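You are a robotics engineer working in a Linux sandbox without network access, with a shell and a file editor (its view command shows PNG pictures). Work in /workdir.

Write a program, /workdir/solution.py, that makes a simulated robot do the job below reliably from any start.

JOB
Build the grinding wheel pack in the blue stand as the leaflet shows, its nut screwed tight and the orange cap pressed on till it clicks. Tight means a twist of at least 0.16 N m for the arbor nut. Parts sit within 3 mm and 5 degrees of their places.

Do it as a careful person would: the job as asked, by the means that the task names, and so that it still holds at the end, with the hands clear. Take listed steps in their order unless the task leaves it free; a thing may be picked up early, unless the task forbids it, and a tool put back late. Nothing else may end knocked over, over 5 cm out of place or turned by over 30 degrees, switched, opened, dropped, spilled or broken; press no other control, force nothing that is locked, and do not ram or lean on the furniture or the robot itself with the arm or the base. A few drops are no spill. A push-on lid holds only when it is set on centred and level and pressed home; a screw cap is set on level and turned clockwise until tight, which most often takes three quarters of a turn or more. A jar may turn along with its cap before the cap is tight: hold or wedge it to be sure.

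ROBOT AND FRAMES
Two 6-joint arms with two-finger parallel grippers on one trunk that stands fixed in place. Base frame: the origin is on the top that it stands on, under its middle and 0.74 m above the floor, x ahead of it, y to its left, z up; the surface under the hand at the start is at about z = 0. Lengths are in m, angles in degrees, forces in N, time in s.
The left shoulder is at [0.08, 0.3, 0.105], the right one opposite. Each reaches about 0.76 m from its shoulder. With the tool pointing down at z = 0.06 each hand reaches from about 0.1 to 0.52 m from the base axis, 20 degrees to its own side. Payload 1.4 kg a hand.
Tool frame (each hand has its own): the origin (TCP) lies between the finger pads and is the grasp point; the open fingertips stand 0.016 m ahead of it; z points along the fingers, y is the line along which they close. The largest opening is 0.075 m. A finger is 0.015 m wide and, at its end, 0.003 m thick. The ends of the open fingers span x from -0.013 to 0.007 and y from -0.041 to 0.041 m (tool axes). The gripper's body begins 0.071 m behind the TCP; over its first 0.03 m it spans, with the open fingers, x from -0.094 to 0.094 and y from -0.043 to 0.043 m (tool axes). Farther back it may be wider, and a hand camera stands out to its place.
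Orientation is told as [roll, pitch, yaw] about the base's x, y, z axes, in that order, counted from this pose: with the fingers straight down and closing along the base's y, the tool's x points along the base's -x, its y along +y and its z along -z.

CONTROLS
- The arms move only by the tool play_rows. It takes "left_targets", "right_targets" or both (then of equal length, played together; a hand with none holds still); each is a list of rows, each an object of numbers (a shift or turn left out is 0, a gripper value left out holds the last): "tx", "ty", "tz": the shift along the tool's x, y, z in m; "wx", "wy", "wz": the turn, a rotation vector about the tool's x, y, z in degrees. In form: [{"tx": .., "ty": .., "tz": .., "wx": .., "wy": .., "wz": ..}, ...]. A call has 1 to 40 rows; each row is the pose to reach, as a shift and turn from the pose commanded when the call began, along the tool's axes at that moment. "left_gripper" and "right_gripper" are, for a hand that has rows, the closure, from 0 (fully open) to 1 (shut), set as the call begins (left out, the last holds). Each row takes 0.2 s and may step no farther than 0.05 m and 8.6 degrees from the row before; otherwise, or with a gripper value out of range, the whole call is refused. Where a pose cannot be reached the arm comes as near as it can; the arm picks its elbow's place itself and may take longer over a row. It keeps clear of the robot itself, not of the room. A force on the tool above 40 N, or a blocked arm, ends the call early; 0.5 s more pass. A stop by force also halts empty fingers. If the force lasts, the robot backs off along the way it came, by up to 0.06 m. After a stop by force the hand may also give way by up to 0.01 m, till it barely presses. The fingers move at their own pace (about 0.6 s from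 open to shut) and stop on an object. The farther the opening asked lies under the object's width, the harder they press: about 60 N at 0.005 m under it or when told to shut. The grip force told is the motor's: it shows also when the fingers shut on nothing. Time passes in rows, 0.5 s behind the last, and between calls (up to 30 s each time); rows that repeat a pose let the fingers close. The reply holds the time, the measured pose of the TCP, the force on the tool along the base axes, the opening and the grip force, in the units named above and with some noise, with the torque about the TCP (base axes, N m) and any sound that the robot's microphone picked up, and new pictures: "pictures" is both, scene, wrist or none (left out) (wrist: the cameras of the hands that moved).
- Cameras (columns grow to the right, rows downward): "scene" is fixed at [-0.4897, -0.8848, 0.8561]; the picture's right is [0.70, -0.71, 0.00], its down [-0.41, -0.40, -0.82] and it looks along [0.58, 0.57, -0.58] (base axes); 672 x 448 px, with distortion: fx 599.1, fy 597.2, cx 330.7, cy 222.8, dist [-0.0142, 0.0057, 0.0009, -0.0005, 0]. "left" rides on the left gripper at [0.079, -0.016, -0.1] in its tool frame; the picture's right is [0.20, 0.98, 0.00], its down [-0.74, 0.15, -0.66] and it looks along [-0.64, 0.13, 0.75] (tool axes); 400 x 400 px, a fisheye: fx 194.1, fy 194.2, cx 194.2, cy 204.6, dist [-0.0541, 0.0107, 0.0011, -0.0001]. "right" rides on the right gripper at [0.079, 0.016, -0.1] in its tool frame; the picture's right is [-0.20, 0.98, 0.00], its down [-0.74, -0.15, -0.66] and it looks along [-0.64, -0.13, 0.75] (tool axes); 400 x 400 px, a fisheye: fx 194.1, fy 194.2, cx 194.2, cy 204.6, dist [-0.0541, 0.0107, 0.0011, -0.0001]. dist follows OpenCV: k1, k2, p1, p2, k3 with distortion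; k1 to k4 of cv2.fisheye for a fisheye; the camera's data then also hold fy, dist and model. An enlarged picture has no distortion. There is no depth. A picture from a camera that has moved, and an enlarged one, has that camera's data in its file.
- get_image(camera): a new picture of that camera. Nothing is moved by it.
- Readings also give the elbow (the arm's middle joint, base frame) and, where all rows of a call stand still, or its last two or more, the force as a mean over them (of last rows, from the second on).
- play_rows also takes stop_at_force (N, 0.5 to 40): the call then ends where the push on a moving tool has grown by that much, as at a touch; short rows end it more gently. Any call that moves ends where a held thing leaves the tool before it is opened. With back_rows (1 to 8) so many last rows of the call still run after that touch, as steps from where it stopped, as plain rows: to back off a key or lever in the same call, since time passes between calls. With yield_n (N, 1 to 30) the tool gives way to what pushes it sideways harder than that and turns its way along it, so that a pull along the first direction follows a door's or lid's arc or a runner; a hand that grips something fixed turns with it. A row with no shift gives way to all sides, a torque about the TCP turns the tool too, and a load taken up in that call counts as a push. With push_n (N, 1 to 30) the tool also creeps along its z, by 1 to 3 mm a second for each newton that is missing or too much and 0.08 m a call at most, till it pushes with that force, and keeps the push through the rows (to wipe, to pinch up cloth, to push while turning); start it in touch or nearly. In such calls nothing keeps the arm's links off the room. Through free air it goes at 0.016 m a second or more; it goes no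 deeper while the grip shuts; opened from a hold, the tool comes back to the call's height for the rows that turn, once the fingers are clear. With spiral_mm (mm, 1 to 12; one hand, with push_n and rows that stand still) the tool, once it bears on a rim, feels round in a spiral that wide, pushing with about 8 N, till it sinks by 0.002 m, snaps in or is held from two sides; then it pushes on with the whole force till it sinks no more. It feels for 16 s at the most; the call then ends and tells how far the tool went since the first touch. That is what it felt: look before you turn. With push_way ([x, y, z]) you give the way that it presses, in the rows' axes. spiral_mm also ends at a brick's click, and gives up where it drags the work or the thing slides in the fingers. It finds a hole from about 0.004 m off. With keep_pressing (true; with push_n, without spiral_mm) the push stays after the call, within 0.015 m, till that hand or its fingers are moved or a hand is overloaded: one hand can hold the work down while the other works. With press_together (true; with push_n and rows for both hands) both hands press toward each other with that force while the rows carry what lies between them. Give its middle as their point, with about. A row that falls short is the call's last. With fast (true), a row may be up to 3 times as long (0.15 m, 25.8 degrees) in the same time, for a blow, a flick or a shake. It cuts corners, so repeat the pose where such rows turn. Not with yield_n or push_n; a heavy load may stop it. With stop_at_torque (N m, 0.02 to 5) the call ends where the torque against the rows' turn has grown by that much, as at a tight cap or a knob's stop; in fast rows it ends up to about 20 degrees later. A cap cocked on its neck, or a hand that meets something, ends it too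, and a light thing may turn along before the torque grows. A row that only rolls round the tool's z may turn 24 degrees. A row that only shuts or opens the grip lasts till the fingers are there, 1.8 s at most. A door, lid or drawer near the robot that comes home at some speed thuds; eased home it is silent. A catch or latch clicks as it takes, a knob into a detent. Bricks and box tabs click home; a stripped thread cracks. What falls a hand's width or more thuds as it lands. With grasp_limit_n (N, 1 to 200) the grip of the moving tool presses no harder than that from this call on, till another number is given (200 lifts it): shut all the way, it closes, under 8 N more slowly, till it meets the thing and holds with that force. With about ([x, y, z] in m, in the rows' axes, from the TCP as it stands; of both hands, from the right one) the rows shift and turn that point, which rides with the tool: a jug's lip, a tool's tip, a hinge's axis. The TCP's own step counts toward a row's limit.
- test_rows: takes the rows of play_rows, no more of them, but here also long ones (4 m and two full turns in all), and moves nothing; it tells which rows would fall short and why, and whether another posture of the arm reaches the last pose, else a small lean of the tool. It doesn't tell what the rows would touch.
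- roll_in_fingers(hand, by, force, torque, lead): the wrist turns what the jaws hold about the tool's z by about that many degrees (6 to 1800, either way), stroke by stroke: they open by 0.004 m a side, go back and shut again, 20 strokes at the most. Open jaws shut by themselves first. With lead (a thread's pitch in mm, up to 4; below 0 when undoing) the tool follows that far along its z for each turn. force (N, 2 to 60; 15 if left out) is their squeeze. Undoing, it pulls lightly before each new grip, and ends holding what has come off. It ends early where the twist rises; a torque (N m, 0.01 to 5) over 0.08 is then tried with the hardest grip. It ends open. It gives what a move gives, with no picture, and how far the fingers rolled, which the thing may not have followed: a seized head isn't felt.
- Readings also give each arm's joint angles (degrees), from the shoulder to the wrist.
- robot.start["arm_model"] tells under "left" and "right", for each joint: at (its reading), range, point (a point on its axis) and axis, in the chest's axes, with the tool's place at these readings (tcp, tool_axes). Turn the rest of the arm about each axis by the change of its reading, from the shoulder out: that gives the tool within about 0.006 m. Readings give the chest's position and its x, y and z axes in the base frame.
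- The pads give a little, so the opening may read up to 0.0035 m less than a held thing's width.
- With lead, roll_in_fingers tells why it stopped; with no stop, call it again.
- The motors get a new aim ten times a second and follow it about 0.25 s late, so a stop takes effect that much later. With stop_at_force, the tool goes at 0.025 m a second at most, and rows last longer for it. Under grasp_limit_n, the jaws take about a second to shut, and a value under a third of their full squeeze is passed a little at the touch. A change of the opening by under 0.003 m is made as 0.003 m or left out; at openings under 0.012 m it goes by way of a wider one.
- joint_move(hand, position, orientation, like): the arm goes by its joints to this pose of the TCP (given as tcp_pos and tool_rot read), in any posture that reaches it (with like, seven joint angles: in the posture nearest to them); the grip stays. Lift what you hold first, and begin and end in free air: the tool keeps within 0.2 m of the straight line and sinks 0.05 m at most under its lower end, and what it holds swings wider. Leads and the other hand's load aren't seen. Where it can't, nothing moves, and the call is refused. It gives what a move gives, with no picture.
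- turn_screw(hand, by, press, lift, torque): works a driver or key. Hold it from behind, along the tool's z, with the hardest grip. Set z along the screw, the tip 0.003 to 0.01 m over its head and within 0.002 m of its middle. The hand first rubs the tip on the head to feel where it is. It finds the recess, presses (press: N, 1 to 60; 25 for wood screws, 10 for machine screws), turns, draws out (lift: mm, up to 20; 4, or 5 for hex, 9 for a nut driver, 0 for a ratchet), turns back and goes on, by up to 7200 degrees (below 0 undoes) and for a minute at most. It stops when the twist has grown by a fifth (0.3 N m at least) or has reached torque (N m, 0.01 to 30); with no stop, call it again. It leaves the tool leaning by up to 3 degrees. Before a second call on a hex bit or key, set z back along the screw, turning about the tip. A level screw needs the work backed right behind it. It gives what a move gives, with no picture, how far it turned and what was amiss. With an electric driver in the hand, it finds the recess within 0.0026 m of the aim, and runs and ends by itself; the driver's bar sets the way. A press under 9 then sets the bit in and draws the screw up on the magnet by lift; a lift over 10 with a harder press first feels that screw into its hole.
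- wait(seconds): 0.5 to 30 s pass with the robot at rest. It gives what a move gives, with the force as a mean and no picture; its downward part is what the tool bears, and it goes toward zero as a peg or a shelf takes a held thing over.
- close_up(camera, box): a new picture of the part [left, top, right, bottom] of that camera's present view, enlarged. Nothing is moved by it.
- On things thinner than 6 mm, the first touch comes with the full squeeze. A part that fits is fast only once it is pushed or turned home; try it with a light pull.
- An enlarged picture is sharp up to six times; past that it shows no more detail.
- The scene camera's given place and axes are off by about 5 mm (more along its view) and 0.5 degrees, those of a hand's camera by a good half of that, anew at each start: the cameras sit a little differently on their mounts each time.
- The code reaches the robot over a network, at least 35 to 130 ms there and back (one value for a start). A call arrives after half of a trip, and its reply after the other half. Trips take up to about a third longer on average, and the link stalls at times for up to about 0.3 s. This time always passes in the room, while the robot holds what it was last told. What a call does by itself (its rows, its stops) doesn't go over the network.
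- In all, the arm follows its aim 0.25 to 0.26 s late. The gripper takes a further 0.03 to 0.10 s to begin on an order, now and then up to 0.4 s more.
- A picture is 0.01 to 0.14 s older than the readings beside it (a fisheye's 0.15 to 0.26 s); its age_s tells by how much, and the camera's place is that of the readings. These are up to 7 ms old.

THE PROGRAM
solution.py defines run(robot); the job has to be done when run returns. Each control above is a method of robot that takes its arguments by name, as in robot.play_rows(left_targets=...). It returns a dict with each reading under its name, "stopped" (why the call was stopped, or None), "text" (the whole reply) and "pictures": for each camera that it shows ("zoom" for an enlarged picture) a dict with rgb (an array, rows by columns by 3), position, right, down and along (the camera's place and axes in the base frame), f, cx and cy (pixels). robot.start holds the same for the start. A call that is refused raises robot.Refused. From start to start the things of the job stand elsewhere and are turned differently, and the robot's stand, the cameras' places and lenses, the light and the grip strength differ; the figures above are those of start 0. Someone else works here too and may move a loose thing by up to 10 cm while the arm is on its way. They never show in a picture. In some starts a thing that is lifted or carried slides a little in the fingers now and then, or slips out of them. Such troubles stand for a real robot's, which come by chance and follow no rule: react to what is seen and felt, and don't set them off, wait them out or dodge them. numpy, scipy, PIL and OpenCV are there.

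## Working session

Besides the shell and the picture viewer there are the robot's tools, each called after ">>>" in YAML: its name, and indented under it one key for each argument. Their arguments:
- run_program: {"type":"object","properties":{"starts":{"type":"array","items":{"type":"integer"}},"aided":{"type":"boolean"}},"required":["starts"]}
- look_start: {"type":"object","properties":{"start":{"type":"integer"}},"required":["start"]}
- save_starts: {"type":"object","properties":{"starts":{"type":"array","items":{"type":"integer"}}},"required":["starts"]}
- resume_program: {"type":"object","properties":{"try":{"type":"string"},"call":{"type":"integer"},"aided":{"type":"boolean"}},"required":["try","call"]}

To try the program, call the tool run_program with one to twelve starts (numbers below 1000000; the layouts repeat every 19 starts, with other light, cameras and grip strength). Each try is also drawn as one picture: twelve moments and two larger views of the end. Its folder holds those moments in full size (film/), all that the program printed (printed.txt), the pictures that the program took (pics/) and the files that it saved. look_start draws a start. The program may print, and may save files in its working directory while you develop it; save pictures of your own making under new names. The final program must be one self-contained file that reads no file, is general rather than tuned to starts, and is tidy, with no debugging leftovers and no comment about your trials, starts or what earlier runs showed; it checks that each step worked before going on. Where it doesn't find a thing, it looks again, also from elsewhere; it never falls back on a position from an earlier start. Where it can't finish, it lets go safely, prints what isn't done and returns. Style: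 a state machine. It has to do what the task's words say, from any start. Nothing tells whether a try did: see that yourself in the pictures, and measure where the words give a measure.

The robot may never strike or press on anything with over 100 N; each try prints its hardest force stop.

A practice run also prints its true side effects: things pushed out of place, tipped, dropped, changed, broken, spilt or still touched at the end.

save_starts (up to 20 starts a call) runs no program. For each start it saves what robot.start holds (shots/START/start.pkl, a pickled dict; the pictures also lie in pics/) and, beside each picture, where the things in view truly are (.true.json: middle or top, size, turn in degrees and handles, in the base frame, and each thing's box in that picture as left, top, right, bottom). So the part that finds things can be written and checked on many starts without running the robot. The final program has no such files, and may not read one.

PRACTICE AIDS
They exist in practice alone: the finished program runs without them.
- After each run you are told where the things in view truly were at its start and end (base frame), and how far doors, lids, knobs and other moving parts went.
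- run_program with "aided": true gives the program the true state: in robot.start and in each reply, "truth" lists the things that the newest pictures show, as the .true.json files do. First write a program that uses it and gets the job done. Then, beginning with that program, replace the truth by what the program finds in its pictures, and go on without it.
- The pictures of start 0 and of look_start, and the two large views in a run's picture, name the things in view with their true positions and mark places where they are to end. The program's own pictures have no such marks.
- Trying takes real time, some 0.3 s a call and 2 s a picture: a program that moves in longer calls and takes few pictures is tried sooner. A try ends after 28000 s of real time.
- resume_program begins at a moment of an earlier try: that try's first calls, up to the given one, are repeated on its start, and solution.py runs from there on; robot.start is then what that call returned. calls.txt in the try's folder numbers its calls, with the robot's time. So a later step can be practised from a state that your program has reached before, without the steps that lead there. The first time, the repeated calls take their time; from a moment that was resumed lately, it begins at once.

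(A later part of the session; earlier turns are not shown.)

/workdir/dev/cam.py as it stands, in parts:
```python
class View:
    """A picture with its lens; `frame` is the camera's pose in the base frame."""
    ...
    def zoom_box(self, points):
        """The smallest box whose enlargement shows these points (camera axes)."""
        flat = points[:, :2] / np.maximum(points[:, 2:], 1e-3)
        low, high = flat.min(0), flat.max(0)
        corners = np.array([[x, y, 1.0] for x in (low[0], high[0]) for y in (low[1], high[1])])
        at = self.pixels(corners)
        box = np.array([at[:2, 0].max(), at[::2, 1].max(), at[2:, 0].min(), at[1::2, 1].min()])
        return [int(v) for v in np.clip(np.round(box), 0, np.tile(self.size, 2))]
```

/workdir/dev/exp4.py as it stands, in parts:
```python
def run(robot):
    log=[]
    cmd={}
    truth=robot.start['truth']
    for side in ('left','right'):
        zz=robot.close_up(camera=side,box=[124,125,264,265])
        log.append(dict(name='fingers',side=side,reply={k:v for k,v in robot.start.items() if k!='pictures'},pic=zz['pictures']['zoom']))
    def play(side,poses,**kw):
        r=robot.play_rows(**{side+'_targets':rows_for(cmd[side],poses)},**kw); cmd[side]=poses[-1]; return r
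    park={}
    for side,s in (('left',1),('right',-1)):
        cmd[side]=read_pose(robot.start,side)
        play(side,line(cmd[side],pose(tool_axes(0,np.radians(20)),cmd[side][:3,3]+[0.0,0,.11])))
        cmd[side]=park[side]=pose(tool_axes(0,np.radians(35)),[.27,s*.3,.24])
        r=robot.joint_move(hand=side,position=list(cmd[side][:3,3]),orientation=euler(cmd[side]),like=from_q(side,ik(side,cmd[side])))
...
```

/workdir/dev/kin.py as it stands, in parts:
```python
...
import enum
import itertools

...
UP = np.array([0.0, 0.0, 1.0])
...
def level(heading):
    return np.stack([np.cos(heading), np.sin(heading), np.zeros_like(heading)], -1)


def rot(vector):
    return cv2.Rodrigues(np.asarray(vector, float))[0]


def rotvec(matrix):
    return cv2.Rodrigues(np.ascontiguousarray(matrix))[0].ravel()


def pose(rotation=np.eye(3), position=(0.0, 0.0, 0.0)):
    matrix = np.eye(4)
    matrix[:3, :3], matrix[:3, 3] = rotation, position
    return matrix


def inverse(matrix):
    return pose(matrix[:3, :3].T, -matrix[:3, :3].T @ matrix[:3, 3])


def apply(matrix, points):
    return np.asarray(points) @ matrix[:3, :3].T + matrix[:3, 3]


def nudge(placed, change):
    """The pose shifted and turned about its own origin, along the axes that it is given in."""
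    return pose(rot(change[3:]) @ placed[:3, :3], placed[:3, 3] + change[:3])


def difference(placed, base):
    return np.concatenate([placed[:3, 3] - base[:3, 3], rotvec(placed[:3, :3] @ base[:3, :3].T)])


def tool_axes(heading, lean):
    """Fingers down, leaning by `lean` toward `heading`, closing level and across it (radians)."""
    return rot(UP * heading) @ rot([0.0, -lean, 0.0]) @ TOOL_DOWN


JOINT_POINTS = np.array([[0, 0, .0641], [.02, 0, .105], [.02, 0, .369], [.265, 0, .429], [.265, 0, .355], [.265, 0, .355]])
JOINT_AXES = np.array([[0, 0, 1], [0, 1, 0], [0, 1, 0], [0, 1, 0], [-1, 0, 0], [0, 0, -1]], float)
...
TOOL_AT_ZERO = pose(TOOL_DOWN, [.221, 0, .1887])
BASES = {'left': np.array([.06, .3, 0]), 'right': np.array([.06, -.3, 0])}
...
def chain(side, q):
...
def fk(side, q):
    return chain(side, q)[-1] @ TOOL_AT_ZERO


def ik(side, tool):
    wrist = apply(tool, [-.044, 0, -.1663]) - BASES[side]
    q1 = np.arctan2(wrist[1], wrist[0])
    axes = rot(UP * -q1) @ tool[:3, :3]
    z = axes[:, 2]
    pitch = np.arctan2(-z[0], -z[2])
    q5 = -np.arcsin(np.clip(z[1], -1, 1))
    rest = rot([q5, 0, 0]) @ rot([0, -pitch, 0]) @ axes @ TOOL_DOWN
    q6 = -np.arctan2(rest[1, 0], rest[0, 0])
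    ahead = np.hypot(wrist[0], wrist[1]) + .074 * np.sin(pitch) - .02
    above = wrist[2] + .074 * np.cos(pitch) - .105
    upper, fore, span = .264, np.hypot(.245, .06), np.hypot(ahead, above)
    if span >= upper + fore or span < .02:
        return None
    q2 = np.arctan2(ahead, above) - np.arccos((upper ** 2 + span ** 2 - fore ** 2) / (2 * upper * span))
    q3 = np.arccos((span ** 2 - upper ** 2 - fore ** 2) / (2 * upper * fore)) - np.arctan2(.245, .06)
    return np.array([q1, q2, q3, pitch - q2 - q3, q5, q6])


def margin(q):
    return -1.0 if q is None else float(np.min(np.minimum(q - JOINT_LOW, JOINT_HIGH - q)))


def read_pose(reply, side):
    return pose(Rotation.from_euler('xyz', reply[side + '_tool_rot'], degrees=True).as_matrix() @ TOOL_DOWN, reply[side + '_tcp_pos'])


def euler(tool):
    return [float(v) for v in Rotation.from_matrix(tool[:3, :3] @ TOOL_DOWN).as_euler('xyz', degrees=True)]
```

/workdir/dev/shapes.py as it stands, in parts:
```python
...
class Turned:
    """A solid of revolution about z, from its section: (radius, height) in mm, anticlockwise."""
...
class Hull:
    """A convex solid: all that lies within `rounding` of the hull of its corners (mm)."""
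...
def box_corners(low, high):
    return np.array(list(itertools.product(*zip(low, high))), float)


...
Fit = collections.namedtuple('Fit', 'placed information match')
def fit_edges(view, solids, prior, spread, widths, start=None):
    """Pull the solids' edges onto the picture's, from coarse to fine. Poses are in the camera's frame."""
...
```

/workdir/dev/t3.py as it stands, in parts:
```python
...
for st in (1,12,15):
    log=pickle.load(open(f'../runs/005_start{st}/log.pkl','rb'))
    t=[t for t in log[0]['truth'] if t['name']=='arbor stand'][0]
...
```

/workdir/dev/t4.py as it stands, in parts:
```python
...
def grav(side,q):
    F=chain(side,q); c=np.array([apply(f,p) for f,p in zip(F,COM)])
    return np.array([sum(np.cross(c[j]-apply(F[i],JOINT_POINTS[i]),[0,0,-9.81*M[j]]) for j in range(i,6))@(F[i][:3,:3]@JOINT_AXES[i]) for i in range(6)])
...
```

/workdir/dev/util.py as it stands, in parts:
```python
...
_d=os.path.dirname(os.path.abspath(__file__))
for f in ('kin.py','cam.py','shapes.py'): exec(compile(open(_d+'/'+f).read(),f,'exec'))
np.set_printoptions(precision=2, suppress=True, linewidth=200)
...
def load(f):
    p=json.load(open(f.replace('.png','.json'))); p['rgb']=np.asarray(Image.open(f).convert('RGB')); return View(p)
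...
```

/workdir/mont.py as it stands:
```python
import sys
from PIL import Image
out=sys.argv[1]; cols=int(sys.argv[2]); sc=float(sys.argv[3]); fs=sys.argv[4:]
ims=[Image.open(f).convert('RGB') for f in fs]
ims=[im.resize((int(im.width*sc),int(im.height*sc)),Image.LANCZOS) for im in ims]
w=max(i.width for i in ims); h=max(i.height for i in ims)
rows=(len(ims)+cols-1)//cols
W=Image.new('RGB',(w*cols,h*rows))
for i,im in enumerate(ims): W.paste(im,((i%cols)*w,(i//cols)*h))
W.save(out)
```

```bash
cd /workdir/dev; cat > t13.py <<'EOF'
from util import *
out=pickle.load(open('cal.pkl','rb'))
S,L=out[12]
for i,e in enumerate([e for e in L if e['side']=='right'][:8]):
    r=e['reply']; print(i,np.degrees(ik('right',e['cmd'])),np.degrees(ik('right',e['cmd'])-ik('right',read_pose(r,'right'))),r['time_s'])
    if i<3: print(r['text'][:300])
EOF
python t13.py; head -c 1500 ../runs/005_start12/calls.txt
```

```text
0 [ 59.86 -11.65   6.42 -22.57  -0.    -0.  ] [ 0.36  0.96  0.43 -1.37  1.07 -0.44] 8.7
time_s: 8.7
left_tcp_pos: [0.2706, 0.2964, 0.2453]
left_tool_rot: [-0.8, -26.2, 0.6]
left_ft_force: [-0.5, -0.4, 2.9]
left_mean force: [0.19, -1.33, 2.08]
left_wrist_torque: [-0.08, -0.01, 0.0]
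left_finger_gap: 0.075
left_gripper_force: 0.0
left_joint angles: [0.6, -20.7, 0.0, 93.9, 80.6, 89.7, 1.0]
1 [ 35.17 -12.92  13.31 -27.59 -23.12 -37.38] [-0.27  0.12  1.05 -1.41 -1.07 -0.8 ] 10.5
time_s: 10.5
left_tcp_pos: [0.2706, 0.2964, 0.245]
left_tool_rot: [-0.8, -26.2, 0.6]
left_ft_force: [0.4, -1.1, 1.9]
left_mean force: [-0.24, -1.55, 1.95]
left_wrist_torque: [-0.07, -0.06, 0.06]
left_finger_gap: 0.075
left_gripper_force: 0.2
left_joint angles: [0.6, -20.7, 0.0, 93.9, 80.6, 89.7, 1.0
2 [ 53.68 -40.62  28.41 -38.01  -0.     0.  ] [ 1.38 -0.2   0.94 -1.7   2.12  1.57] 12.7
time_s: 12.7
left_tcp_pos: [0.2706, 0.2965, 0.2448]
left_tool_rot: [-0.8, -26.2, 0.6]
left_ft_force: [0.3, -1.3, 1.6]
left_mean force: [0.02, -1.21, 2.2]
left_wrist_torque: [-0.05, 0.02, 0.07]
left_finger_gap: 0.075
left_gripper_force: 0.1
left_joint angles: [0.5, -20.7, 0.0, 94.0, 80.6, 89.7, 1.0]

3 [ 32.61 -38.34  32.42 -33.63 -29.56 -45.86] [-0.71  0.58  0.69  1.63 -1.24 -1.02] 15.0
4 [ 41.1    8.39  -3.   -20.42   0.    -0.  ] [ 0.66  0.56 -0.75  1.23  1.18  1.31] 17.8
5 [ 68.68 -32.05  32.64 -43.95  14.85  15.18] [ 1.03 -0.42  0.72 -0.98  1.64  1.37] 20.1
6 [ 50.37 -24.33  17.65 -28.07   0.     0.  ] [-0.42  0.44 -1.04  1.54 -1.31 -1.13] 21.7
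7 [ 19.94  -0.74  22.08 -37.85 -40.47 -76.59] [-0.33  0.43  0.92 -1.12 -1.31 -1.03] 24.6
1 1.8 s play_rows
2 2.9 s joint_move
3 4.8 s play_rows
4 5.9 s joint_move
5 8.7 s play_rows
6 8.7 s close_up
7 10.5 s play_rows
8 10.6 s close_up
9 12.7 s play_rows
10 12.8 s close_up
11 15.0 s play_rows
12 15.1 s close_up
13 17.8 s play_rows
14 17.9 s close_up
15 20.1 s play_rows
16 20.1 s close_up
17 21.7 s play_rows
18 21.8 s close_up
19 24.6 s play_rows
20 24.6 s close_up
21 27.0 s play_rows
22 27.1 s close_up
23 29.1 s play_rows
24 29.1 s close_up
25 30.7 s play_rows
26 30.8 s close_up
27 32.5 s play_rows
28 32.6 s close_up
29 34.6 s play_rows
30 34.6 s close_up
31 36.6 s play_rows
32 36.7 s close_up
33 38.3 s play_rows
34 38.3 s close_up
35 40.3 s play_rows
36 40.4 s close_up
37 42.1 s play_rows
38 42.2 s close_up
39 44.6 s play_rows
40 44.7 s close_up
41 47.0 s play_rows
42 47.1 s close_up
43 49.1 s play_rows
44 49.1 s close_up
45 51.3 s play_rows
46 51.4 s close_up
47 54.0 s play_rows
48 54.0 s close_up
49 56.2 s play_rows
50 56.3 s close_up
51 58.3 s play_rows
52 58.3 s close_up
53 60.3 s play_rows
54 60.4 s close_up
55 62.4 s play_rows
56 62.4 s close_up
57 64.4 s play_rows
58 64.5 s close_up
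59 67.0 s play_rows
60 67.1 s close_up
61 69.5 s play_rows
62 69.5 s close_up
63 72.1 s play_rows
64 72.2 s close_up
65 74.6 s play_rows
66 74.6 s close_up
67 77.2 s play_rows
68 77.3 s close_up
69 80.0 s play_rows
70 80.1 s close_up
71 82.5 s play_rows
72 82.6 s close_up
73 85.2 s play_rows
74 85.2 s close_up
75 87.0 s play_rows
76 87.1 s close_up
77 89.8 s play_rows
78 92.2 s
```

```bash
cd /workdir/dev; cat > t13.py <<'EOF'
from util import *
out=pickle.load(open('cal.pkl','rb'))
S,L=out[12]
E=[e for e in L if e['side']=='right']
bad=[i for i,e in enumerate(E) if np.abs(np.degrees(ik('right',e['cmd'])-ik('right',read_pose(e['reply'],'right')))).max()>3]
for i in range(bad[0]-1,bad[0]+2):
    e=E[i];r=e['reply']; print(i,np.degrees(ik('right',e['cmd'])),np.degrees(ik('right',e['cmd'])-ik('right',read_pose(r,'right'))),r['time_s'],r['stopped'])
    print([l for l in r['text'].split('\n') if not l.startswith(('left_','right_','chest'))])
EOF
python t13.py
```

```text
7 [ 19.94  -0.74  22.08 -37.85 -40.47 -76.59] [-0.33  0.43  0.92 -1.12 -1.31 -1.03] 24.6 None
['time_s: 24.6', "right joints allow a turn about the tool's z of: [210.0, -40.0]"]
8 [ 58.38 -60.69  59.   -54.67  -0.    -0.  ] [ 5.69 -7.44  5.69 -2.56  6.53 11.37] 27.0 None
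['time_s: 27.0', "right hand out of reach, approached as far as the arm can: row 9 (row 9: the arm would meet the robot's body; short by 0.012 m and 8.0 degrees)", "right joints allow a turn about the tool's z of: [140.0, -120.0]"]
9 [ 59.08 -14.63  17.6  -30.38  -1.5   -2.88] [-1.63 -5.55  4.17 -2.22 -1.3   5.07] 29.1 None
['time_s: 29.1', "right joints allow a turn about the tool's z of: [130.0, -110.0]"]
```

```bash
cd /workdir; python - <<'EOF'
import json
for t in json.load(open('shots/3/pics/000_scene.true.json')) if False else []: pass
import glob
f=glob.glob('shots/3/**/*scene.true.json',recursive=True)[0]; print(f)
d=json.load(open(f))
for t in (d if isinstance(d,list) else d['things']): print(t)
EOF
python mont.py /tmp/a.png 3 0.9 $(ls runs/003_start6/pics/*.png | head -15 | tail -12)
```

```text
shots/3/pics/000_scene.true.json
{'name': 'arbor stand', 'centre': [0.266, 0.132, 0.023], 'size': [0.14, 0.14, 0.045], 'yaw': -90.0, 'tilt': 0, 'foot_top_z': [0.0, 0.045], 'box': [275, 178, 381, 261]}
{'name': 'grinding arbor', 'centre': [0.363, -0.195, 0.087], 'size': [0.04, 0.04, 0.156], 'yaw': -90.0, 'tilt': 0, 'foot_top_z': [0.009, 0.165], 'box': [498, 223, 529, 290]}
{'name': 'red spacer', 'centre': [0.241, -0.14, 0.013], 'size': [0.032, 0.032, 0.01], 'yaw': 16.0, 'tilt': 0, 'foot_top_z': [0.008, 0.018], 'box': [427, 301, 448, 321]}
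{'name': 'gold flat wheel', 'centre': [0.254, 0.256, 0.013], 'size': [0.058, 0.058, 0.01], 'yaw': 78.0, 'tilt': 0, 'foot_top_z': [0.008, 0.018], 'box': [264, 175, 294, 199]}
{'name': 'blue spacer', 'centre': [0.404, 0.06, 0.008], 'size': [0.032, 0.032, 0.015], 'yaw': -7.0, 'tilt': 0, 'foot_top_z': [0.0, 0.015], 'box': [397, 191, 414, 208]}
{'name': 'green bevel wheel', 'centre': [0.363, 0.455, 0.014], 'size': [0.056, 0.056, 0.012], 'yaw': -90.0, 'tilt': 0, 'foot_top_z': [0.008, 0.02], 'box': [242, 109, 268, 127]}
{'name': 'red spacer', 'centre': [0.415, -0.121, 0.01], 'size': [0.032, 0.032, 0.01], 'yaw': 169.0, 'tilt': 22, 'foot_top_z': [-0.001, 0.022], 'box': [479, 238, 498, 253]}
{'name': 'purple cup wheel', 'centre': [0.171, 0.345, 0.009], 'size': [0.058, 0.058, 0.017], 'yaw': -14.0, 'tilt': 0, 'foot_top_z': [0.0, 0.017], 'box': [208, 174, 232, 199]}
{'name': 'yellow spacer', 'centre': [0.454, -0.186, 0.011], 'size': [0.032, 0.032, 0.022], 'yaw': 42.0, 'tilt': 0, 'foot_top_z': [0.0, 0.022]}
{'name': 'brass washer', 'centre': [0.4, 0.379, 0.012], 'size': [0.038, 0.038, 0.008], 'yaw': -17.0, 'tilt': 0, 'foot_top_z': [0.008, 0.016], 'box': [282, 119, 299, 132]}
{'name': 'arbor nut', 'centre': [0.457, 0.463, 0.006], 'size': [0.04, 0.04, 0.012], 'yaw': 55.0, 'tilt': 0, 'foot_top_z': [0.0, 0.012], 'box': [275, 93, 294, 108]}
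{'name': 'thread cap', 'centre': [0.071, -0.126, 0.008], 'size': [0.026, 0.026, 0.015], 'yaw': 157.0, 'tilt': 0, 'foot_top_z': [0.0, 0.015], 'box': [350, 366, 368, 387]}
{'name': 'wheel board', 'centre': [0.32, 0.37, 0.007], 'size': [0.26, 0.175, 0.013], 'yaw': -90.0, 'tilt': 0, 'foot_top_z': [0.0, 0.013], 'box': [211, 103, 339, 201]}
{'name': 'spacer board', 'centre': [0.32, -0.11, 0.015], 'size': [0.26, 0.175, 0.029], 'yaw': -90.0, 'tilt': 0, 'foot_top_z': [0.0, 0.029], 'box': [361, 210, 513, 355]}
{'name': 'leaflet', 'centre': [0.578, 0.103, 0.133], 'size': [0.42, 0.193, 0.265], 'yaw': -96.0, 'tilt': 0, 'foot_top_z': [0.0, 0.265], 'box': [343, -7, 584, 228]}
{'name': 'duster', 'centre': [0.286, 0.642, 0.023], 'corners': [[0.387, 0.584, 0.002], [0.342, 0.713, 0.015], [0.211, 0.709, 0.017], [0.238, 0.546, 0.024]], 'top_z': 0.062, 'own_corners': [[0.331, 0.68, 0.001], [0.387, 0.584, 0.002], [0.283, 0.656, 0.058], [0.262, 0.745, 0.001]], 'lies_open': 0.23, 'box': [131, 67, 228, 124]}
```

View /tmp/a.png

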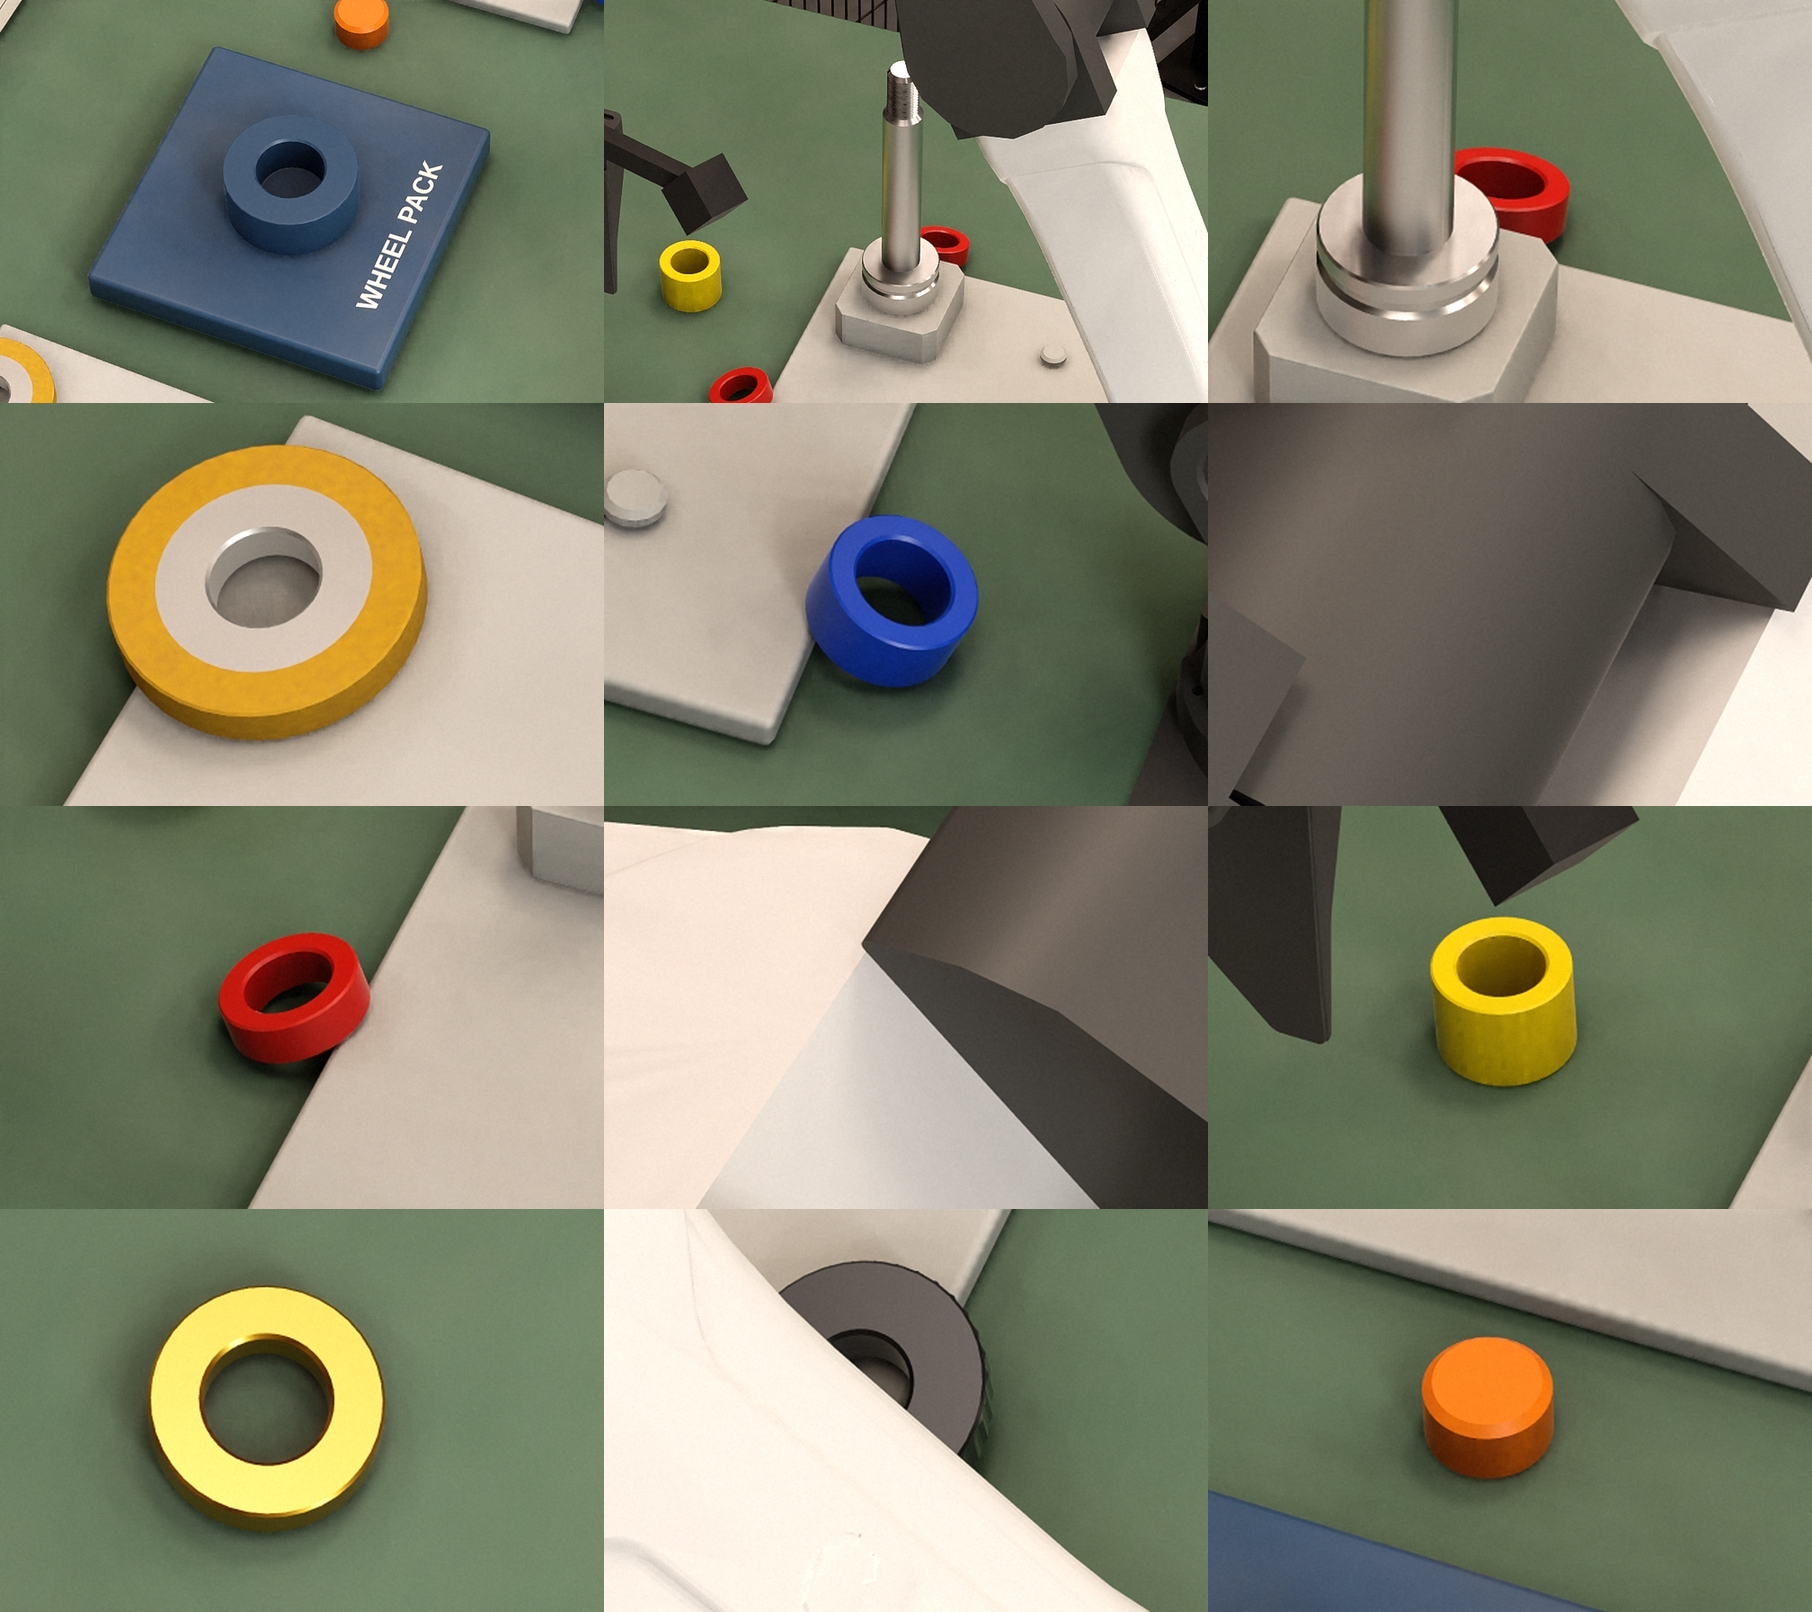

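```bash
cd /workdir/dev; python - <<'EOF'
k=open('kin.py').read()
k=k.replace("def ik(side, tool):",'''def jacobian(side, q):
    frames = chain(side, q)
    tcp = (frames[-1] @ TOOL_AT_ZERO)[:3, 3]
    axes = np.array([frame[:3, :3] @ axis for frame, axis in zip(frames, JOINT_AXES)])
    points = np.array([apply(frame, point) for frame, point in zip(frames, JOINT_POINTS)])
    return np.vstack([np.cross(axes, tcp - points).T, axes.T])


def own_weight(q):
    """The torques (N m) that the arm's weight puts on its joints."""
    upper, fore, pitch = np.cumsum(q[1:4])
    hand = 0.8 * np.cos(q[4]) + 1.17
    wrist = -hand * np.sin(pitch)
    elbow = wrist + 5.36 * np.cos(fore) + 1.52 * np.sin(fore)
    return np.array([0.0, elbow + 8.97 * np.sin(upper), elbow, wrist, -0.8 * np.cos(pitch) * np.sin(q[4]), 0.0])


def ik(side, tool):''')
open('kin.py','w').write(k)
c=open('cam.py').read()
c=c.replace("flat = points[:, :2] / np.maximum(points[:, 2:], 1e-3)\n        low","flat = np.clip(points[:, :2] / np.maximum(points[:, 2:], 1e-3), -1.5, 1.5)\n        low")
open('cam.py','w').write(c)
EOF
cat > things.py <<'EOF'


# ---------------------------------------------------------------- the things of the job

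def ring(inner, outer, low, high):
    return [(inner, low), (outer, low), (outer, high), (inner, high)]


class Part:
    """A piece of the pack. Its origin is the middle of its underside; measures are given in mm.

    `seat` is its height in the finished pack, `pinch` how high up its side the fingertips hold it.
    """

    def __init__(self, name, radius, height, seat, pinch, hues, *sections):
        self.name, self.hues, self.sections = name, hues, sections
        self.radius, self.height, self.seat, self.pinch = np.array([radius, height, seat, pinch]) / 1000
        self.solids = self.lifted(0.0)

    def lifted(self, lift):
        return [Turned(*section, lift=lift) for section in self.sections]

    def outline(self, spare):
        rim = level(np.arange(8) * np.pi / 4) * (self.radius + spare)
        return np.concatenate([rim - UP * spare / 2, rim + UP * (self.height + spare / 2)])


RED, BLUE, YELLOW, GOLD = (2, -1, -1), (-1, -1, 2), (1, 1, -2), (1, 0.3, -1.3)
GREEN, PURPLE, ORANGE, SLATE, DARK = (-1.5, 2, -0.5), (1, -2, 1), (1, 0, -1), (0, -1, 1), (-1, -1, -1)
ARBOR = Part('arbor', 20, 156, 25, 95, None,
             ([(0, 0), (13, 0), (14.8, 2), (14.8, 20), (20, 20), (20, 39.7), (9.9, 39.7), (9.9, 130.5),
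               (7.9, 133), (7.9, 154), (6, 156), (0, 156)],))
NUT = Part('arbor nut', 20, 12, 158, 3, None, (ring(8.3, 19.8, 0.5, 11.7), DARK))
CAP = Part('orange cap', 13, 15, 170, 4, (14, 36), ([(0, 0), (13, 0), (13, 13.2), (11.2, 15), (0, 15)], ORANGE))
PACK = [
    ARBOR,
    Part('first red spacer', 16, 10, 65, 2, (-14, 12), (ring(10.1, 16, 0.5, 9.5), RED)),
    Part('gold flat wheel', 29, 10, 75, 2, (30, 54), (ring(20.1, 29, 0.3, 9.7), GOLD), (ring(10.3, 20.1, 0.3, 9.7),)),
    Part('blue spacer', 16, 15, 85, 4, (215, 250), (ring(10.1, 16, 0.5, 14.5), BLUE)),
    Part('green bevel wheel', 28, 12, 100, 1, (115, 160),
         ([(20.1, 0), (28, 0), (28, 5.8), (22.5, 12), (20.1, 12)], GREEN), (ring(10.4, 20.1, 0, 12),)),
    Part('second red spacer', 16, 10, 112, 2, (-14, 12), (ring(10.1, 16, 0.5, 9.5), RED)),
    Part('purple cup wheel', 29, 17, 122, 7, (255, 310),
         ([(22.4, 6), (24.8, 6), (29, 14.1), (29, 17), (22.2, 17)], PURPLE), (ring(10.5, 22.4, 0, 6),)),
    Part('yellow spacer', 16, 22, 128, 13, (46, 68), (ring(10.1, 16, 0.5, 21.5), YELLOW)),
    Part('brass washer', 19, 8, 150, 1.5, (26, 60), (ring(10.4, 19, 0.1, 7.9), GOLD)),
    NUT,
    CAP,
]
STAND = [Hull(box_corners([-67, -67, 6.5], [67, 67, 17]), SLATE, 3),
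         Turned([(0, 20), (30, 20), (30, 44.8), (15.1, 44.8), (15.1, 24), (0, 24)], SLATE)]
STAND_CORNERS = box_corners([-0.085, -0.085, 0], [0.085, 0.085, 0.03])
SOCKET_TOP, ARBOR_TIP, SHAFT_RADIUS = 0.045, 0.181, 0.01
PEGS = np.array([[x, y, 0.008] for x in (-0.043, 0.043) for y in (-0.085, 0.0, 0.085)])
FINGER = (np.array([(7, 0, 16), (7, 2.7, 16), (7, 7.7, -12), (7, 0, -12), (-4, 0, 16), (-15, 0, 4), (-26.3, 0, -12)]),
          np.array([(7, 7.7, -12), (7, 0, -12), (-26.3, 0, -12), (7, 26, -55), (7, 0, -55), (-56, 0, -55)]))


def fingers(gap, rounding=0.0):
    return [Hull((piece + [0, 500 * gap, 0]) * [1, side, 1], DARK, rounding) for side in (1, -1) for piece in FINGER]
EOF
cat > arm.py <<'EOF'


# ---------------------------------------------------------------- one arm

class Setback(Exception):
    """A step did not go as it should."""


FULL_GAP = 0.075
STIFFNESS = np.array([80.0, 80.0, 80.0, 10.0, 10.0, 10.0])
DRAG = np.radians([[-0.6, -0.75, -1.35, -1.25, -1.0, -0.85], [0.6, 0.85, 1.0, 1.25, 1.0, 0.85]])
# An arm's errors: the joints' offsets, their give under weight, their backlash, and the camera's seat.
ERROR_MEAN = np.concatenate([np.zeros(6), np.radians([0, .04, .14, 0, .15, 0, .15, .07, .05, .07, .11, .11]), np.zeros(6)])
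ERROR_SPREAD = np.concatenate([np.radians([1.5, .8, .8, 2, 2, 3.5, .001, .03, .05, .1, .15, .001] + [.05] * 6),
                               [.004] * 3, [.006] * 3])


def bend(errors, q):
    return errors[:6] + errors[6:12] * own_weight(q)


def true_joints(errors, reading, command):
    return reading + bend(errors, reading) + errors[12:18] * np.clip((reading - command) / DRAG[1], -1, 1)


class Arm:
    """Moves one arm by its true joint angles, leading each joint by as much as its friction holds it back."""

    def __init__(self, robot, side):
        self.robot, self.side = robot, side
        self.lens = View(robot.start['pictures'][side])
        self.told_mount = inverse(read_pose(robot.start, side)) @ self.lens.told
        self.errors, self.drag = ERROR_MEAN.copy(), DRAG.copy()
        self.part = self.hold = None
        self._read(robot.start)
        self.command = self.reading

    def _read(self, reply):
        self.reply = reply
        self.reading = ik(self.side, read_pose(reply, self.side))
        self.gap = reply[self.side + '_finger_gap']

    @property
    def q(self):
        return true_joints(self.errors, self.reading, self.command)

    @property
    def tool(self):
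        return fk(self.side, self.q)

    @property
    def mount(self):
        return nudge(self.told_mount, self.errors[18:])

    @property
    def lead(self):
        return self.command + bend(self.errors, self.reading) - self.q

    def bearing(self, point):
        return float(np.arctan2(*(point - BASES[self.side])[1::-1]))

    def anchor(self):
        """Command the pose that the arm is in, so that the command is known again."""
        tool, self.command = fk(self.side, self.reading), self.reading
        self._read(self.robot.joint_move(hand=self.side, position=tool[:3, 3].tolist(), orientation=euler(tool),
                                         like=self.reply[self.side + '_joint angles']))

    def play(self, commands, gap=None, **options):
        steps = []
        for before, after in zip([self.command, *commands], commands):
            steps += joint_line(self.side, before, after, 0.04, np.radians(7))
        if gap is not None:
            options[self.side + '_gripper'] = float(np.clip(1 - gap / FULL_GAP, 0, 1))
        for first in range(0, len(steps), 40):
            origin = inverse(fk(self.side, self.command))
            moves = [origin @ fk(self.side, q) for q in steps[first:first + 40]]
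            rows = [dict(zip(('tx', 'ty', 'tz', 'wx', 'wy', 'wz'),
                             [*move[:3, 3].tolist(), *np.degrees(rotvec(move[:3, :3])).tolist()])) for move in moves]
            reply = self.robot.play_rows(**{self.side + '_targets': rows}, **options)
            self._read(reply)
            self.command = steps[first + len(rows) - 1]
            if reply['stopped'] or 'out of reach' in reply['text']:
                self.anchor()
                raise Setback(reply['stopped'] or 'a pose was out of reach')

    def follow(self, path, gap=None, rest=1, free=True, push=0.0, **options):
        """Go through these joint angles, a row each, pushing down with `push` newtons."""
        lead, commands = self.lead, []
        for before, q in zip([self.q, *path], path):
            lead = np.clip(lead + 10 * (q - before), *self.drag)
            commands.append(q + lead - bend(self.errors, q) - push * jacobian(self.side, q)[2] / STIFFNESS)
        self.play(commands + commands[-1:] * rest, gap, **options)
        if free:
            self.drag += 0.6 * (self.drag == lead) * np.clip(path[-1] - self.q, -0.02, 0.02)

    def glide(self, tool, step=0.008, **options):
        self.follow(straight(self.side, self.tool, tool, step), **options)

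    def settle(self, tool, within=0.0007, **options):
        for _ in range(6):
            miss = difference(tool, self.tool)
            if np.linalg.norm(miss[:3]) < within and np.linalg.norm(miss[3:]) < 0.012:
                break
            self.glide(tool, rest=2, **options)

    def grip(self, gap, force=200):
        self.play([self.command] * 5, gap, grasp_limit_n=force)

    def _view(self, picture):
        view = View(picture)
        view.frame = self.tool @ self.mount
        view.covers = [(fingers(self.gap, 1.0), inverse(self.mount))]
        return view

    def picture(self):
        return self._view(self.robot.get_image(camera=self.side)['pictures'][self.side])

    def zoom(self, points):
        """An enlarged picture of these points of the room."""
        box = self.lens.zoom_box(apply(inverse(self.tool @ self.mount), points))
        return self._view(self.robot.close_up(camera=self.side, box=box)['pictures']['zoom'])


def joint_line(side, start, end, shift, turn):
    halves = np.array([difference(fk(side, (start + end) / 2), fk(side, q)) for q in (start, end)])
    count = 2 * max(np.linalg.norm(halves[:, :3], axis=1).max() / shift, np.linalg.norm(halves[:, 3:], axis=1).max() / turn)
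    return list(np.linspace(start, end, int(count) + 2)[1:])


def reach(side, tool):
    q = ik(side, tool)
    if margin(q) < 0.02:
        raise Setback('a pose is out of reach')
    return q


def straight(side, start, end, step):
    change = difference(end, start)
    count = int(max(np.linalg.norm(change[:3]) / step, np.linalg.norm(change[3:]) / 0.07)) + 1
    return [reach(side, nudge(start, change * k / count)) for k in range(1, count + 1)]


def spread(shift, turn):
    return np.diag(np.concatenate([np.broadcast_to(shift, 3), np.broadcast_to(turn, 3)]) ** 2)


def locate(view, solids, guess, doubt, widths=(20, 12, 8, 5, 3, 1.5, 1)):
    """Fit solids whose pose in the room is about `guess`; `doubt` is its covariance along the room's axes."""
    axes = np.kron(np.eye(2), view.frame[:3, :3])
    fit = fit_edges(view, solids, inverse(view.frame) @ guess, axes.T @ doubt @ axes, widths)
    return Fit(view.frame @ fit.placed, axes @ fit.information @ axes.T, fit.match)


class Calibration:
    """Finds the arms' errors and the stand's place from what the hand cameras see of the stand and the fingers."""

    def __init__(self, arms, stand):
        self.arms, self.stand = arms, stand
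        self.sightings = []

    def _note(self, arm, view, fit, floor, of_stand):
        axes = np.kron(np.eye(2), view.frame[:3, :3])
        doubt = np.linalg.inv(axes.T @ fit.information @ axes + np.eye(6)) * 9 + floor
        self.sightings.append((arm, arm.reading, arm.command, inverse(view.frame) @ fit.placed,
                               np.linalg.inv(np.linalg.cholesky(doubt)), of_stand))
        self._solve()

    def see_fingers(self, arm):
        view = arm.zoom(apply(arm.tool, box_corners([-0.004, -0.046, 0.0], [0.012, 0.046, 0.022])))
        view.covers = []
        fit = locate(view, fingers(arm.gap), arm.tool, spread(0.004, 0.002))
        if fit.match > 0.5:
            self._note(arm, view, fit, spread(0.0002, 0.02), False)
        return fit.match > 0.5

    def see_stand(self, arm):
        view = arm.zoom(apply(self.stand, STAND_CORNERS))
        fit = locate(view, STAND, self.stand, spread(0.02, 0.06), (25, 20, 12, 6, 3, 1.5, 1))
        if fit.match > 0.55:
            self._note(arm, view, fit, spread(0.0007, 0.002), True)
        return fit.match > 0.55

    def _solve(self):
        def unpack(x):
            errors = {arm: ERROR_MEAN + ERROR_SPREAD * share for arm, share in zip(self.arms, np.split(x[3:], 2))}
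            return errors, nudge(self.stand, 0.1 * np.array([x[0], x[1], 0, 0, 0, x[2]]))

        def misfit(x):
            errors, stand = unpack(x)
            rows = [x]
            for arm, reading, command, seen, weight, of_stand in self.sightings:
                expected = inverse(nudge(arm.told_mount, errors[arm][18:]))
                if of_stand:
                    expected = expected @ inverse(fk(arm.side, true_joints(errors[arm], reading, command))) @ stand
                rows.append(weight @ difference(seen, expected))
            return np.concatenate(rows)

        first = np.concatenate([np.zeros(3)] + [(arm.errors - ERROR_MEAN) / ERROR_SPREAD for arm in self.arms])
        errors, self.stand = unpack(least_squares(misfit, first, max_nfev=3).x)
        for arm in self.arms:
            arm.errors = errors[arm]
EOF
sed -i "s/('kin.py','cam.py','shapes.py')/('kin.py','cam.py','shapes.py','things.py','arm.py')/" util.py
cat > t14.py <<'EOF'
from util import *
import time
src=open('t4.py').read(); exec(src[src.index('M=np'):src.index('for st,')])
q=np.radians([10,20,-10,-40,30,10]); print(grav('left',q),own_weight(q))
for st in (1,12,15):
    log=pickle.load(open(f'../runs/005_start{st}/log.pkl','rb'))
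    t=[t for t in log[0]['truth'] if t['name']=='arbor stand'][0]
    S=pose(rot(UP*np.radians(t['yaw']+90)),[*t['centre'][:2],0])
    class R:
        start=pickle.load(open(f'../shots/{st}/start.pkl','rb'))
        def close_up(s,**k): return {'pictures':{'zoom':e['pic']}}
    arms={s:Arm(R(),s) for s in ('left','right')}; C=Calibration(list(arms.values()),S)
    t0=time.time()
    for e in log[:5]+log[36:41]:
        a=arms[e['side']]; a._read(e['reply']); a.command=ik(a.side,e['cmd']); print(int(C.see_stand(a)),end='')
    print(' time',time.time()-t0,difference(C.stand,S)*U)
    for side in arms:
        D=[]
        for e in log:
            if e['side']!=side: continue
            a=arms[e['side']]; a._read(e['reply']); a.command=ik(a.side,e['cmd']); v=a.zoom(apply(S,STAND_CORNERS))
            f=locate(v,STAND,C.stand,spread(.02,.06)); D.append([*difference(f.placed,C.stand)*U,f.match])
        D=np.array(D); print(side,'mean',D.mean(0),'sd',D.std(0),'min',D[:,6].min())
EOF
python t14.py
```

```text
[ 0.    9.58  6.49  0.9  -0.34  0.01] [ 0.    9.54  6.47  0.93 -0.35  0.  ]
1111111111 time 2.148128032684326 [-5.63 -0.13  0.    0.    0.   -0.59]
left mean [ 0.46  0.09 -0.77 -0.05 -0.07 -0.03  0.82] sd [1.35 2.08 1.86 0.52 0.45 0.24 0.05] min 0.635679513661547
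right mean [-0.71 -0.44 -0.17  0.21  0.4   0.32  0.85] sd [1.29 1.09 1.02 0.22 0.22 0.24 0.06] min 0.6429580645101594
1111111111 time 2.281059503555298 [-2.06 -0.78  0.    0.    0.   -0.18]
left mean [-0.57 -0.23 -0.69 -0.12  0.27 -0.06  0.89] sd [1.44 1.09 1.53 0.31 0.34 0.23 0.04] min 0.8057730771661378
right mean [-0.61  0.1  -0.38 -0.05  0.03  0.1   0.86] sd [1.45 2.17 0.96 0.4  0.45 0.29 0.06] min 0.669132728853775
1111101111 time 1.9997529983520508 [-2.02 -0.04  0.    0.    0.   -0.03]
left mean [ 0.38  0.91 -0.25 -0.12  0.08 -0.14  0.79] sd [1.98 3.   1.89 0.34 0.44 0.31 0.05] min 0.6695798011090724
right mean [ 0.15  0.95 -0.95 -0.3  -0.26 -0.06  0.84] sd [1.31 2.21 1.54 0.56 0.6  0.22 0.05] min 0.658256268662214
```

```bash
cd /workdir/dev; cat > room.py <<'EOF'


# ---------------------------------------------------------------- keeping clear of things

Block = collections.namedtuple('Block', 'placed half is_round')


def cuboid(placed, low, high):
    low, high = np.array(low), np.array(high)
    return Block(placed @ pose(position=(low + high) / 2), (high - low) / 2, False)


def column(placed, radius, low, high):
    return cuboid(placed, [-radius, -radius, low], [radius, radius, high])._replace(is_round=True)


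def raised(placed, height):
    return pose(position=UP * height) @ placed


def ball_row(start, end, radius, count):
    return np.column_stack([np.linspace(start, end, count), np.full(count, radius)])


def hand_balls(gap):
    """Balls (x, y, z, radius) that cover the hand, the more loosely the farther they are from the fingertips."""
    balls = [ball_row([88, 0, -105], [15, 0, -120], 18, 4), ball_row([85, -16, -104], [85, 16, -104], 20, 2),
             ball_row([-44, 0, -125], [-44, 0, -170], 44, 2)]
    balls += [ball_row([-84, y, z], [0, y, z], 14, 5) for y in (-33, -11, 11, 33) for z in (-83, -100)]
    for z, thick, radius in ((16, 3, 0), (12, 3.5, 0.5), (6, 4.5, 1.5), (-2, 6, 3), (-12, 8, 4), (-25, 13, 5), (-40, 19, 5), (-58, 26, 5)):
        for y in np.outer([1, -1], 500 * gap + np.array([radius, thick])).ravel():
            balls.append(ball_row([7, y, z], [z - 20, y, z], radius, min(6, 2 + (16 - z) // 4)))
    return np.concatenate(balls) / 1000


def load_balls(part, hold):
    if part is ARBOR:
        balls = ball_row(UP * 0.018, UP * 0.14, 0.02, 7)
    else:
        rim = level(np.arange(8) * np.pi / 4) * (part.radius - part.height / 3) + UP * part.height / 2
        balls = np.column_stack([rim, np.full(8, part.height / 2)])
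    return move_balls(hold, balls)


def move_balls(placed, balls):
    return np.column_stack([apply(placed, balls[:, :3]), balls[:, 3]])


def arm_balls(side, q, hand):
    frames = chain(side, q)
    elbow, wrist = apply(frames[2], JOINT_POINTS[2:4])
    return np.concatenate([move_balls(frames[-1] @ TOOL_AT_ZERO, hand), ball_row(elbow, wrist, 0.06, 4)])


ROBOT_BODY = [cuboid(np.eye(4), [-1, -2, -1], [2, 2, 0]), column(np.eye(4), 0.06, 0, 0.12),
              column(pose(position=[-0.02, 0, 0]), 0.05, 0, 0.8)]
ROBOT_BODY += [column(pose(position=base), 0.055, 0, 0.15) for base in BASES.values()]


class Space:
    """The free space of one arm among these blocks."""

    def __init__(self, side, blocks, hand):
        self.side, self.hand = side, hand
        self.into = np.array([inverse(block.placed)[:3] for block in blocks])
        self.half = np.array([block.half for block in blocks])[:, :, None]
        self.is_round = np.array([block.is_round for block in blocks])

    def clearance(self, q):
        if margin(q) < 0.05:
            return -1.0
        balls = arm_balls(self.side, q, self.hand)
        local = np.abs(self.into[:, :, :3] @ balls[:, :3].T + self.into[:, :, 3:])
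        local[self.is_round, 0] = np.hypot(local[self.is_round, 0], local[self.is_round, 1])
        local[self.is_round, 1] = 0.0
        beyond = local - self.half
        outside = np.maximum(beyond, 0)
        distance = np.sqrt((outside * outside).sum(1)) + np.minimum(beyond.max(1), 0)
        return float((distance.min(0) - balls[:, 3]).min())

    def room_at(self, tool):
        return self.clearance(ik(self.side, tool))

    def _ways_out(self, q):
        tool = fk(self.side, q)
        poses = [raised(tool, lift) for lift in (0.03, 0.08, 0.14)]
        poses.append(pose(tool_axes(q[0], 0.55), [*tool[:2, 3], 0.23]))
        poses += [pose(tool_axes(q[0], 0.5), BASES[self.side] + level(q[0]) * out + UP * height)
                  for out, height in ((0.22, 0.14), (0.25, 0.25), (0.35, 0.26))]
        return [q] + [way for way in (ik(self.side, tool) for tool in poses) if self.clearance(way) > 0.01]

    def route(self, start, goal):
        """Joint angles that lead from start to goal, by the shortest of some ways round that is free."""
        ends = [(fk(self.side, q)[:3, 3], self.clearance(q) - 0.002) for q in (start, goal)]

        @functools.cache
        def free(first, last):
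            for q in joint_line(self.side, np.array(first), np.array(last), 0.012, 0.1):
                tcp = fk(self.side, q)[:3, 3]
                if self.clearance(q) < min(0.015, *(room + 0.1 * np.linalg.norm(tcp - end) for end, room in ends)):
                    return False
            return True

        def length(way):
            return np.linalg.norm(np.diff(way, axis=0) * [1, 1, 1, 0.5, 0.3, 0.2], axis=1).sum()

        pairs = list(itertools.product(self._ways_out(start), self._ways_out(goal)))
        ways = sorted(([start, out, into, goal] for out, into in pairs), key=length)
        ways += sorted(([start, out, over, into, goal] for over in self._ways_out((start + goal) / 2)[1:]
                        for out, into in pairs), key=length)
        for way in ways:
            legs = [(a, b) for a, b in zip(way, way[1:]) if a is not b]
            if all(free(tuple(a), tuple(b)) for a, b in legs):
                return [q for a, b in legs for q in joint_line(self.side, a, b, 0.03, 0.09)]
        raise Setback('there is no free way')


def grasp_pose(part, heading, lean, lift=0.0):
    """The tool's pose in the frame of a part that it holds with the fingers' lowest corner just short of the axis."""
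    axes = tool_axes(heading, lean)
    corner = axes @ [0.007, 0.0, 0.016]
    return pose(axes, UP * (part.pinch + lift) - level(heading) * np.interp(lean, [0, 0.7], [0.005, 0.001]) - corner)


def board_blocks(placed, has_holder):
    blocks = [cuboid(placed, [-0.0875, -0.13, -0.01], [0.0875, 0.13, 0.008])]
    blocks += [column(placed @ pose(position=peg), 0.01, -0.01, 0.005) for peg in PEGS]
    return blocks + [cuboid(placed, [0.013, -0.115, 0], [0.073, -0.055, 0.029])] * has_holder


def leaflet_blocks(placed):
    """`placed` is the middle of the leaflet's front foot."""
    return [cuboid(placed, [0, -0.21, -0.01], [0.19, 0.21, 0.015]),
            cuboid(placed @ pose(rot([0, np.arctan(0.5), 0])), [0, -0.21, 0], [0.03, 0.21, 0.3])]


def part_blocks(part, placed):
    if part is ARBOR:
        return [column(placed, part.radius, 0, 0.04), column(placed, SHAFT_RADIUS, 0, part.height)]
    return [column(placed, part.radius, 0, part.height)]


def stand_blocks(placed, mounted):
    blocks = [cuboid(placed, [-0.07, -0.07, 0], [0.07, 0.07, 0.02]), column(placed, 0.03, 0, SOCKET_TOP)]
    return blocks + [block for part in mounted for block in part_blocks(part, raised(placed, part.seat))]
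EOF
sed -i 's/^import itertools/import functools\nimport itertools/' kin.py
sed -i "s/'arm.py')/'arm.py','room.py')/" util.py
cat > t15.py <<'EOF'
from util import *
import time
def truth(s):
    T={}
    for f in glob.glob(f'../shots/{s}/pics/*.true.json'):
        d=json.load(open(f))
        for t in (d if isinstance(d,list) else d['things']): T[(t['name'],tuple(t['centre']))]=t
    return list(T.values())
if __name__=='__main__':
  for s in range(19):
    T=truth(s); g=lambda n:[t for t in T if t['name']==n][0]
    P=lambda t:pose(rot(UP*np.radians(t['yaw']+90)),[*t['centre'][:2],0])
    S=P(g('arbor stand')); out=f"{s} {S[:2,3]}"
    for side in ('left','right'):
        sp=Space(side,ROBOT_BODY+leaflet_blocks(P(g('leaflet'))@pose(position=[-.096,0,0])),hand_balls(.04))
        h=np.arctan2(*(S[:3,3]-BASES[side])[1::-1])
        ok=[l for l in range(0,56,2) if sp.room_at(pose(position=S[:3,3]+UP*.193)@grasp_pose(PACK[1],h,np.radians(l)))>0]
        out+=f" {side} r {np.linalg.norm(S[:3,3]-BASES[side]):.2f} {ok[:1]+ok[-1:]}"
    print(out)
  q=ik('left',pose(tool_axes(0,.5),[.3,.3,.2])); t=time.time(); sp=Space('left',ROBOT_BODY*9,hand_balls(.04))
  for i in range(100): sp.clearance(q)
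  print((time.time()-t)/100,len(sp.hand))
EOF
python t15.py
```

```text
0 [ 0.3  -0.09] left r 0.45 [24, 54] right r 0.32 [14, 54]
1 [0.31 0.02] left r 0.37 [18, 54] right r 0.41 [20, 54]
2 [0.32 0.15] left r 0.30 [12, 54] right r 0.52 [34, 54]
3 [0.27 0.13] left r 0.27 [12, 54] right r 0.48 [28, 54]
4 [ 0.29 -0.15] left r 0.51 [32, 54] right r 0.27 [12, 54]
5 [0.29 0.13] left r 0.29 [12, 54] right r 0.49 [30, 54]
6 [ 0.25 -0.1 ] left r 0.44 [24, 54] right r 0.27 [12, 54]
7 [0.28 0.03] left r 0.35 [16, 54] right r 0.39 [18, 54]
8 [ 0.3  -0.07] left r 0.44 [24, 54] right r 0.33 [14, 54]
9 [ 0.28 -0.08] left r 0.44 [22, 54] right r 0.31 [14, 54]
10 [ 0.32 -0.18] left r 0.54 [40, 54] right r 0.29 [12, 54]
11 [ 0.29 -0.18] left r 0.53 [38, 54] right r 0.26 [12, 54]
12 [0.29 0.01] left r 0.37 [16, 54] right r 0.39 [18, 54]
13 [ 0.32 -0.09] left r 0.47 [26, 54] right r 0.33 [14, 54]
14 [ 0.22 -0.13] left r 0.46 [26, 54] right r 0.23 [12, 54]
15 [0.3  0.03] left r 0.36 [16, 54] right r 0.41 [20, 54]
16 [ 0.29 -0.17] left r 0.52 [36, 54] right r 0.26 [12, 54]
17 [0.29 0.03] left r 0.35 [16, 54] right r 0.40 [20, 54]
18 [0.28 0.11] left r 0.29 [12, 54] right r 0.47 [26, 54]
0.000841064453125 204
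```

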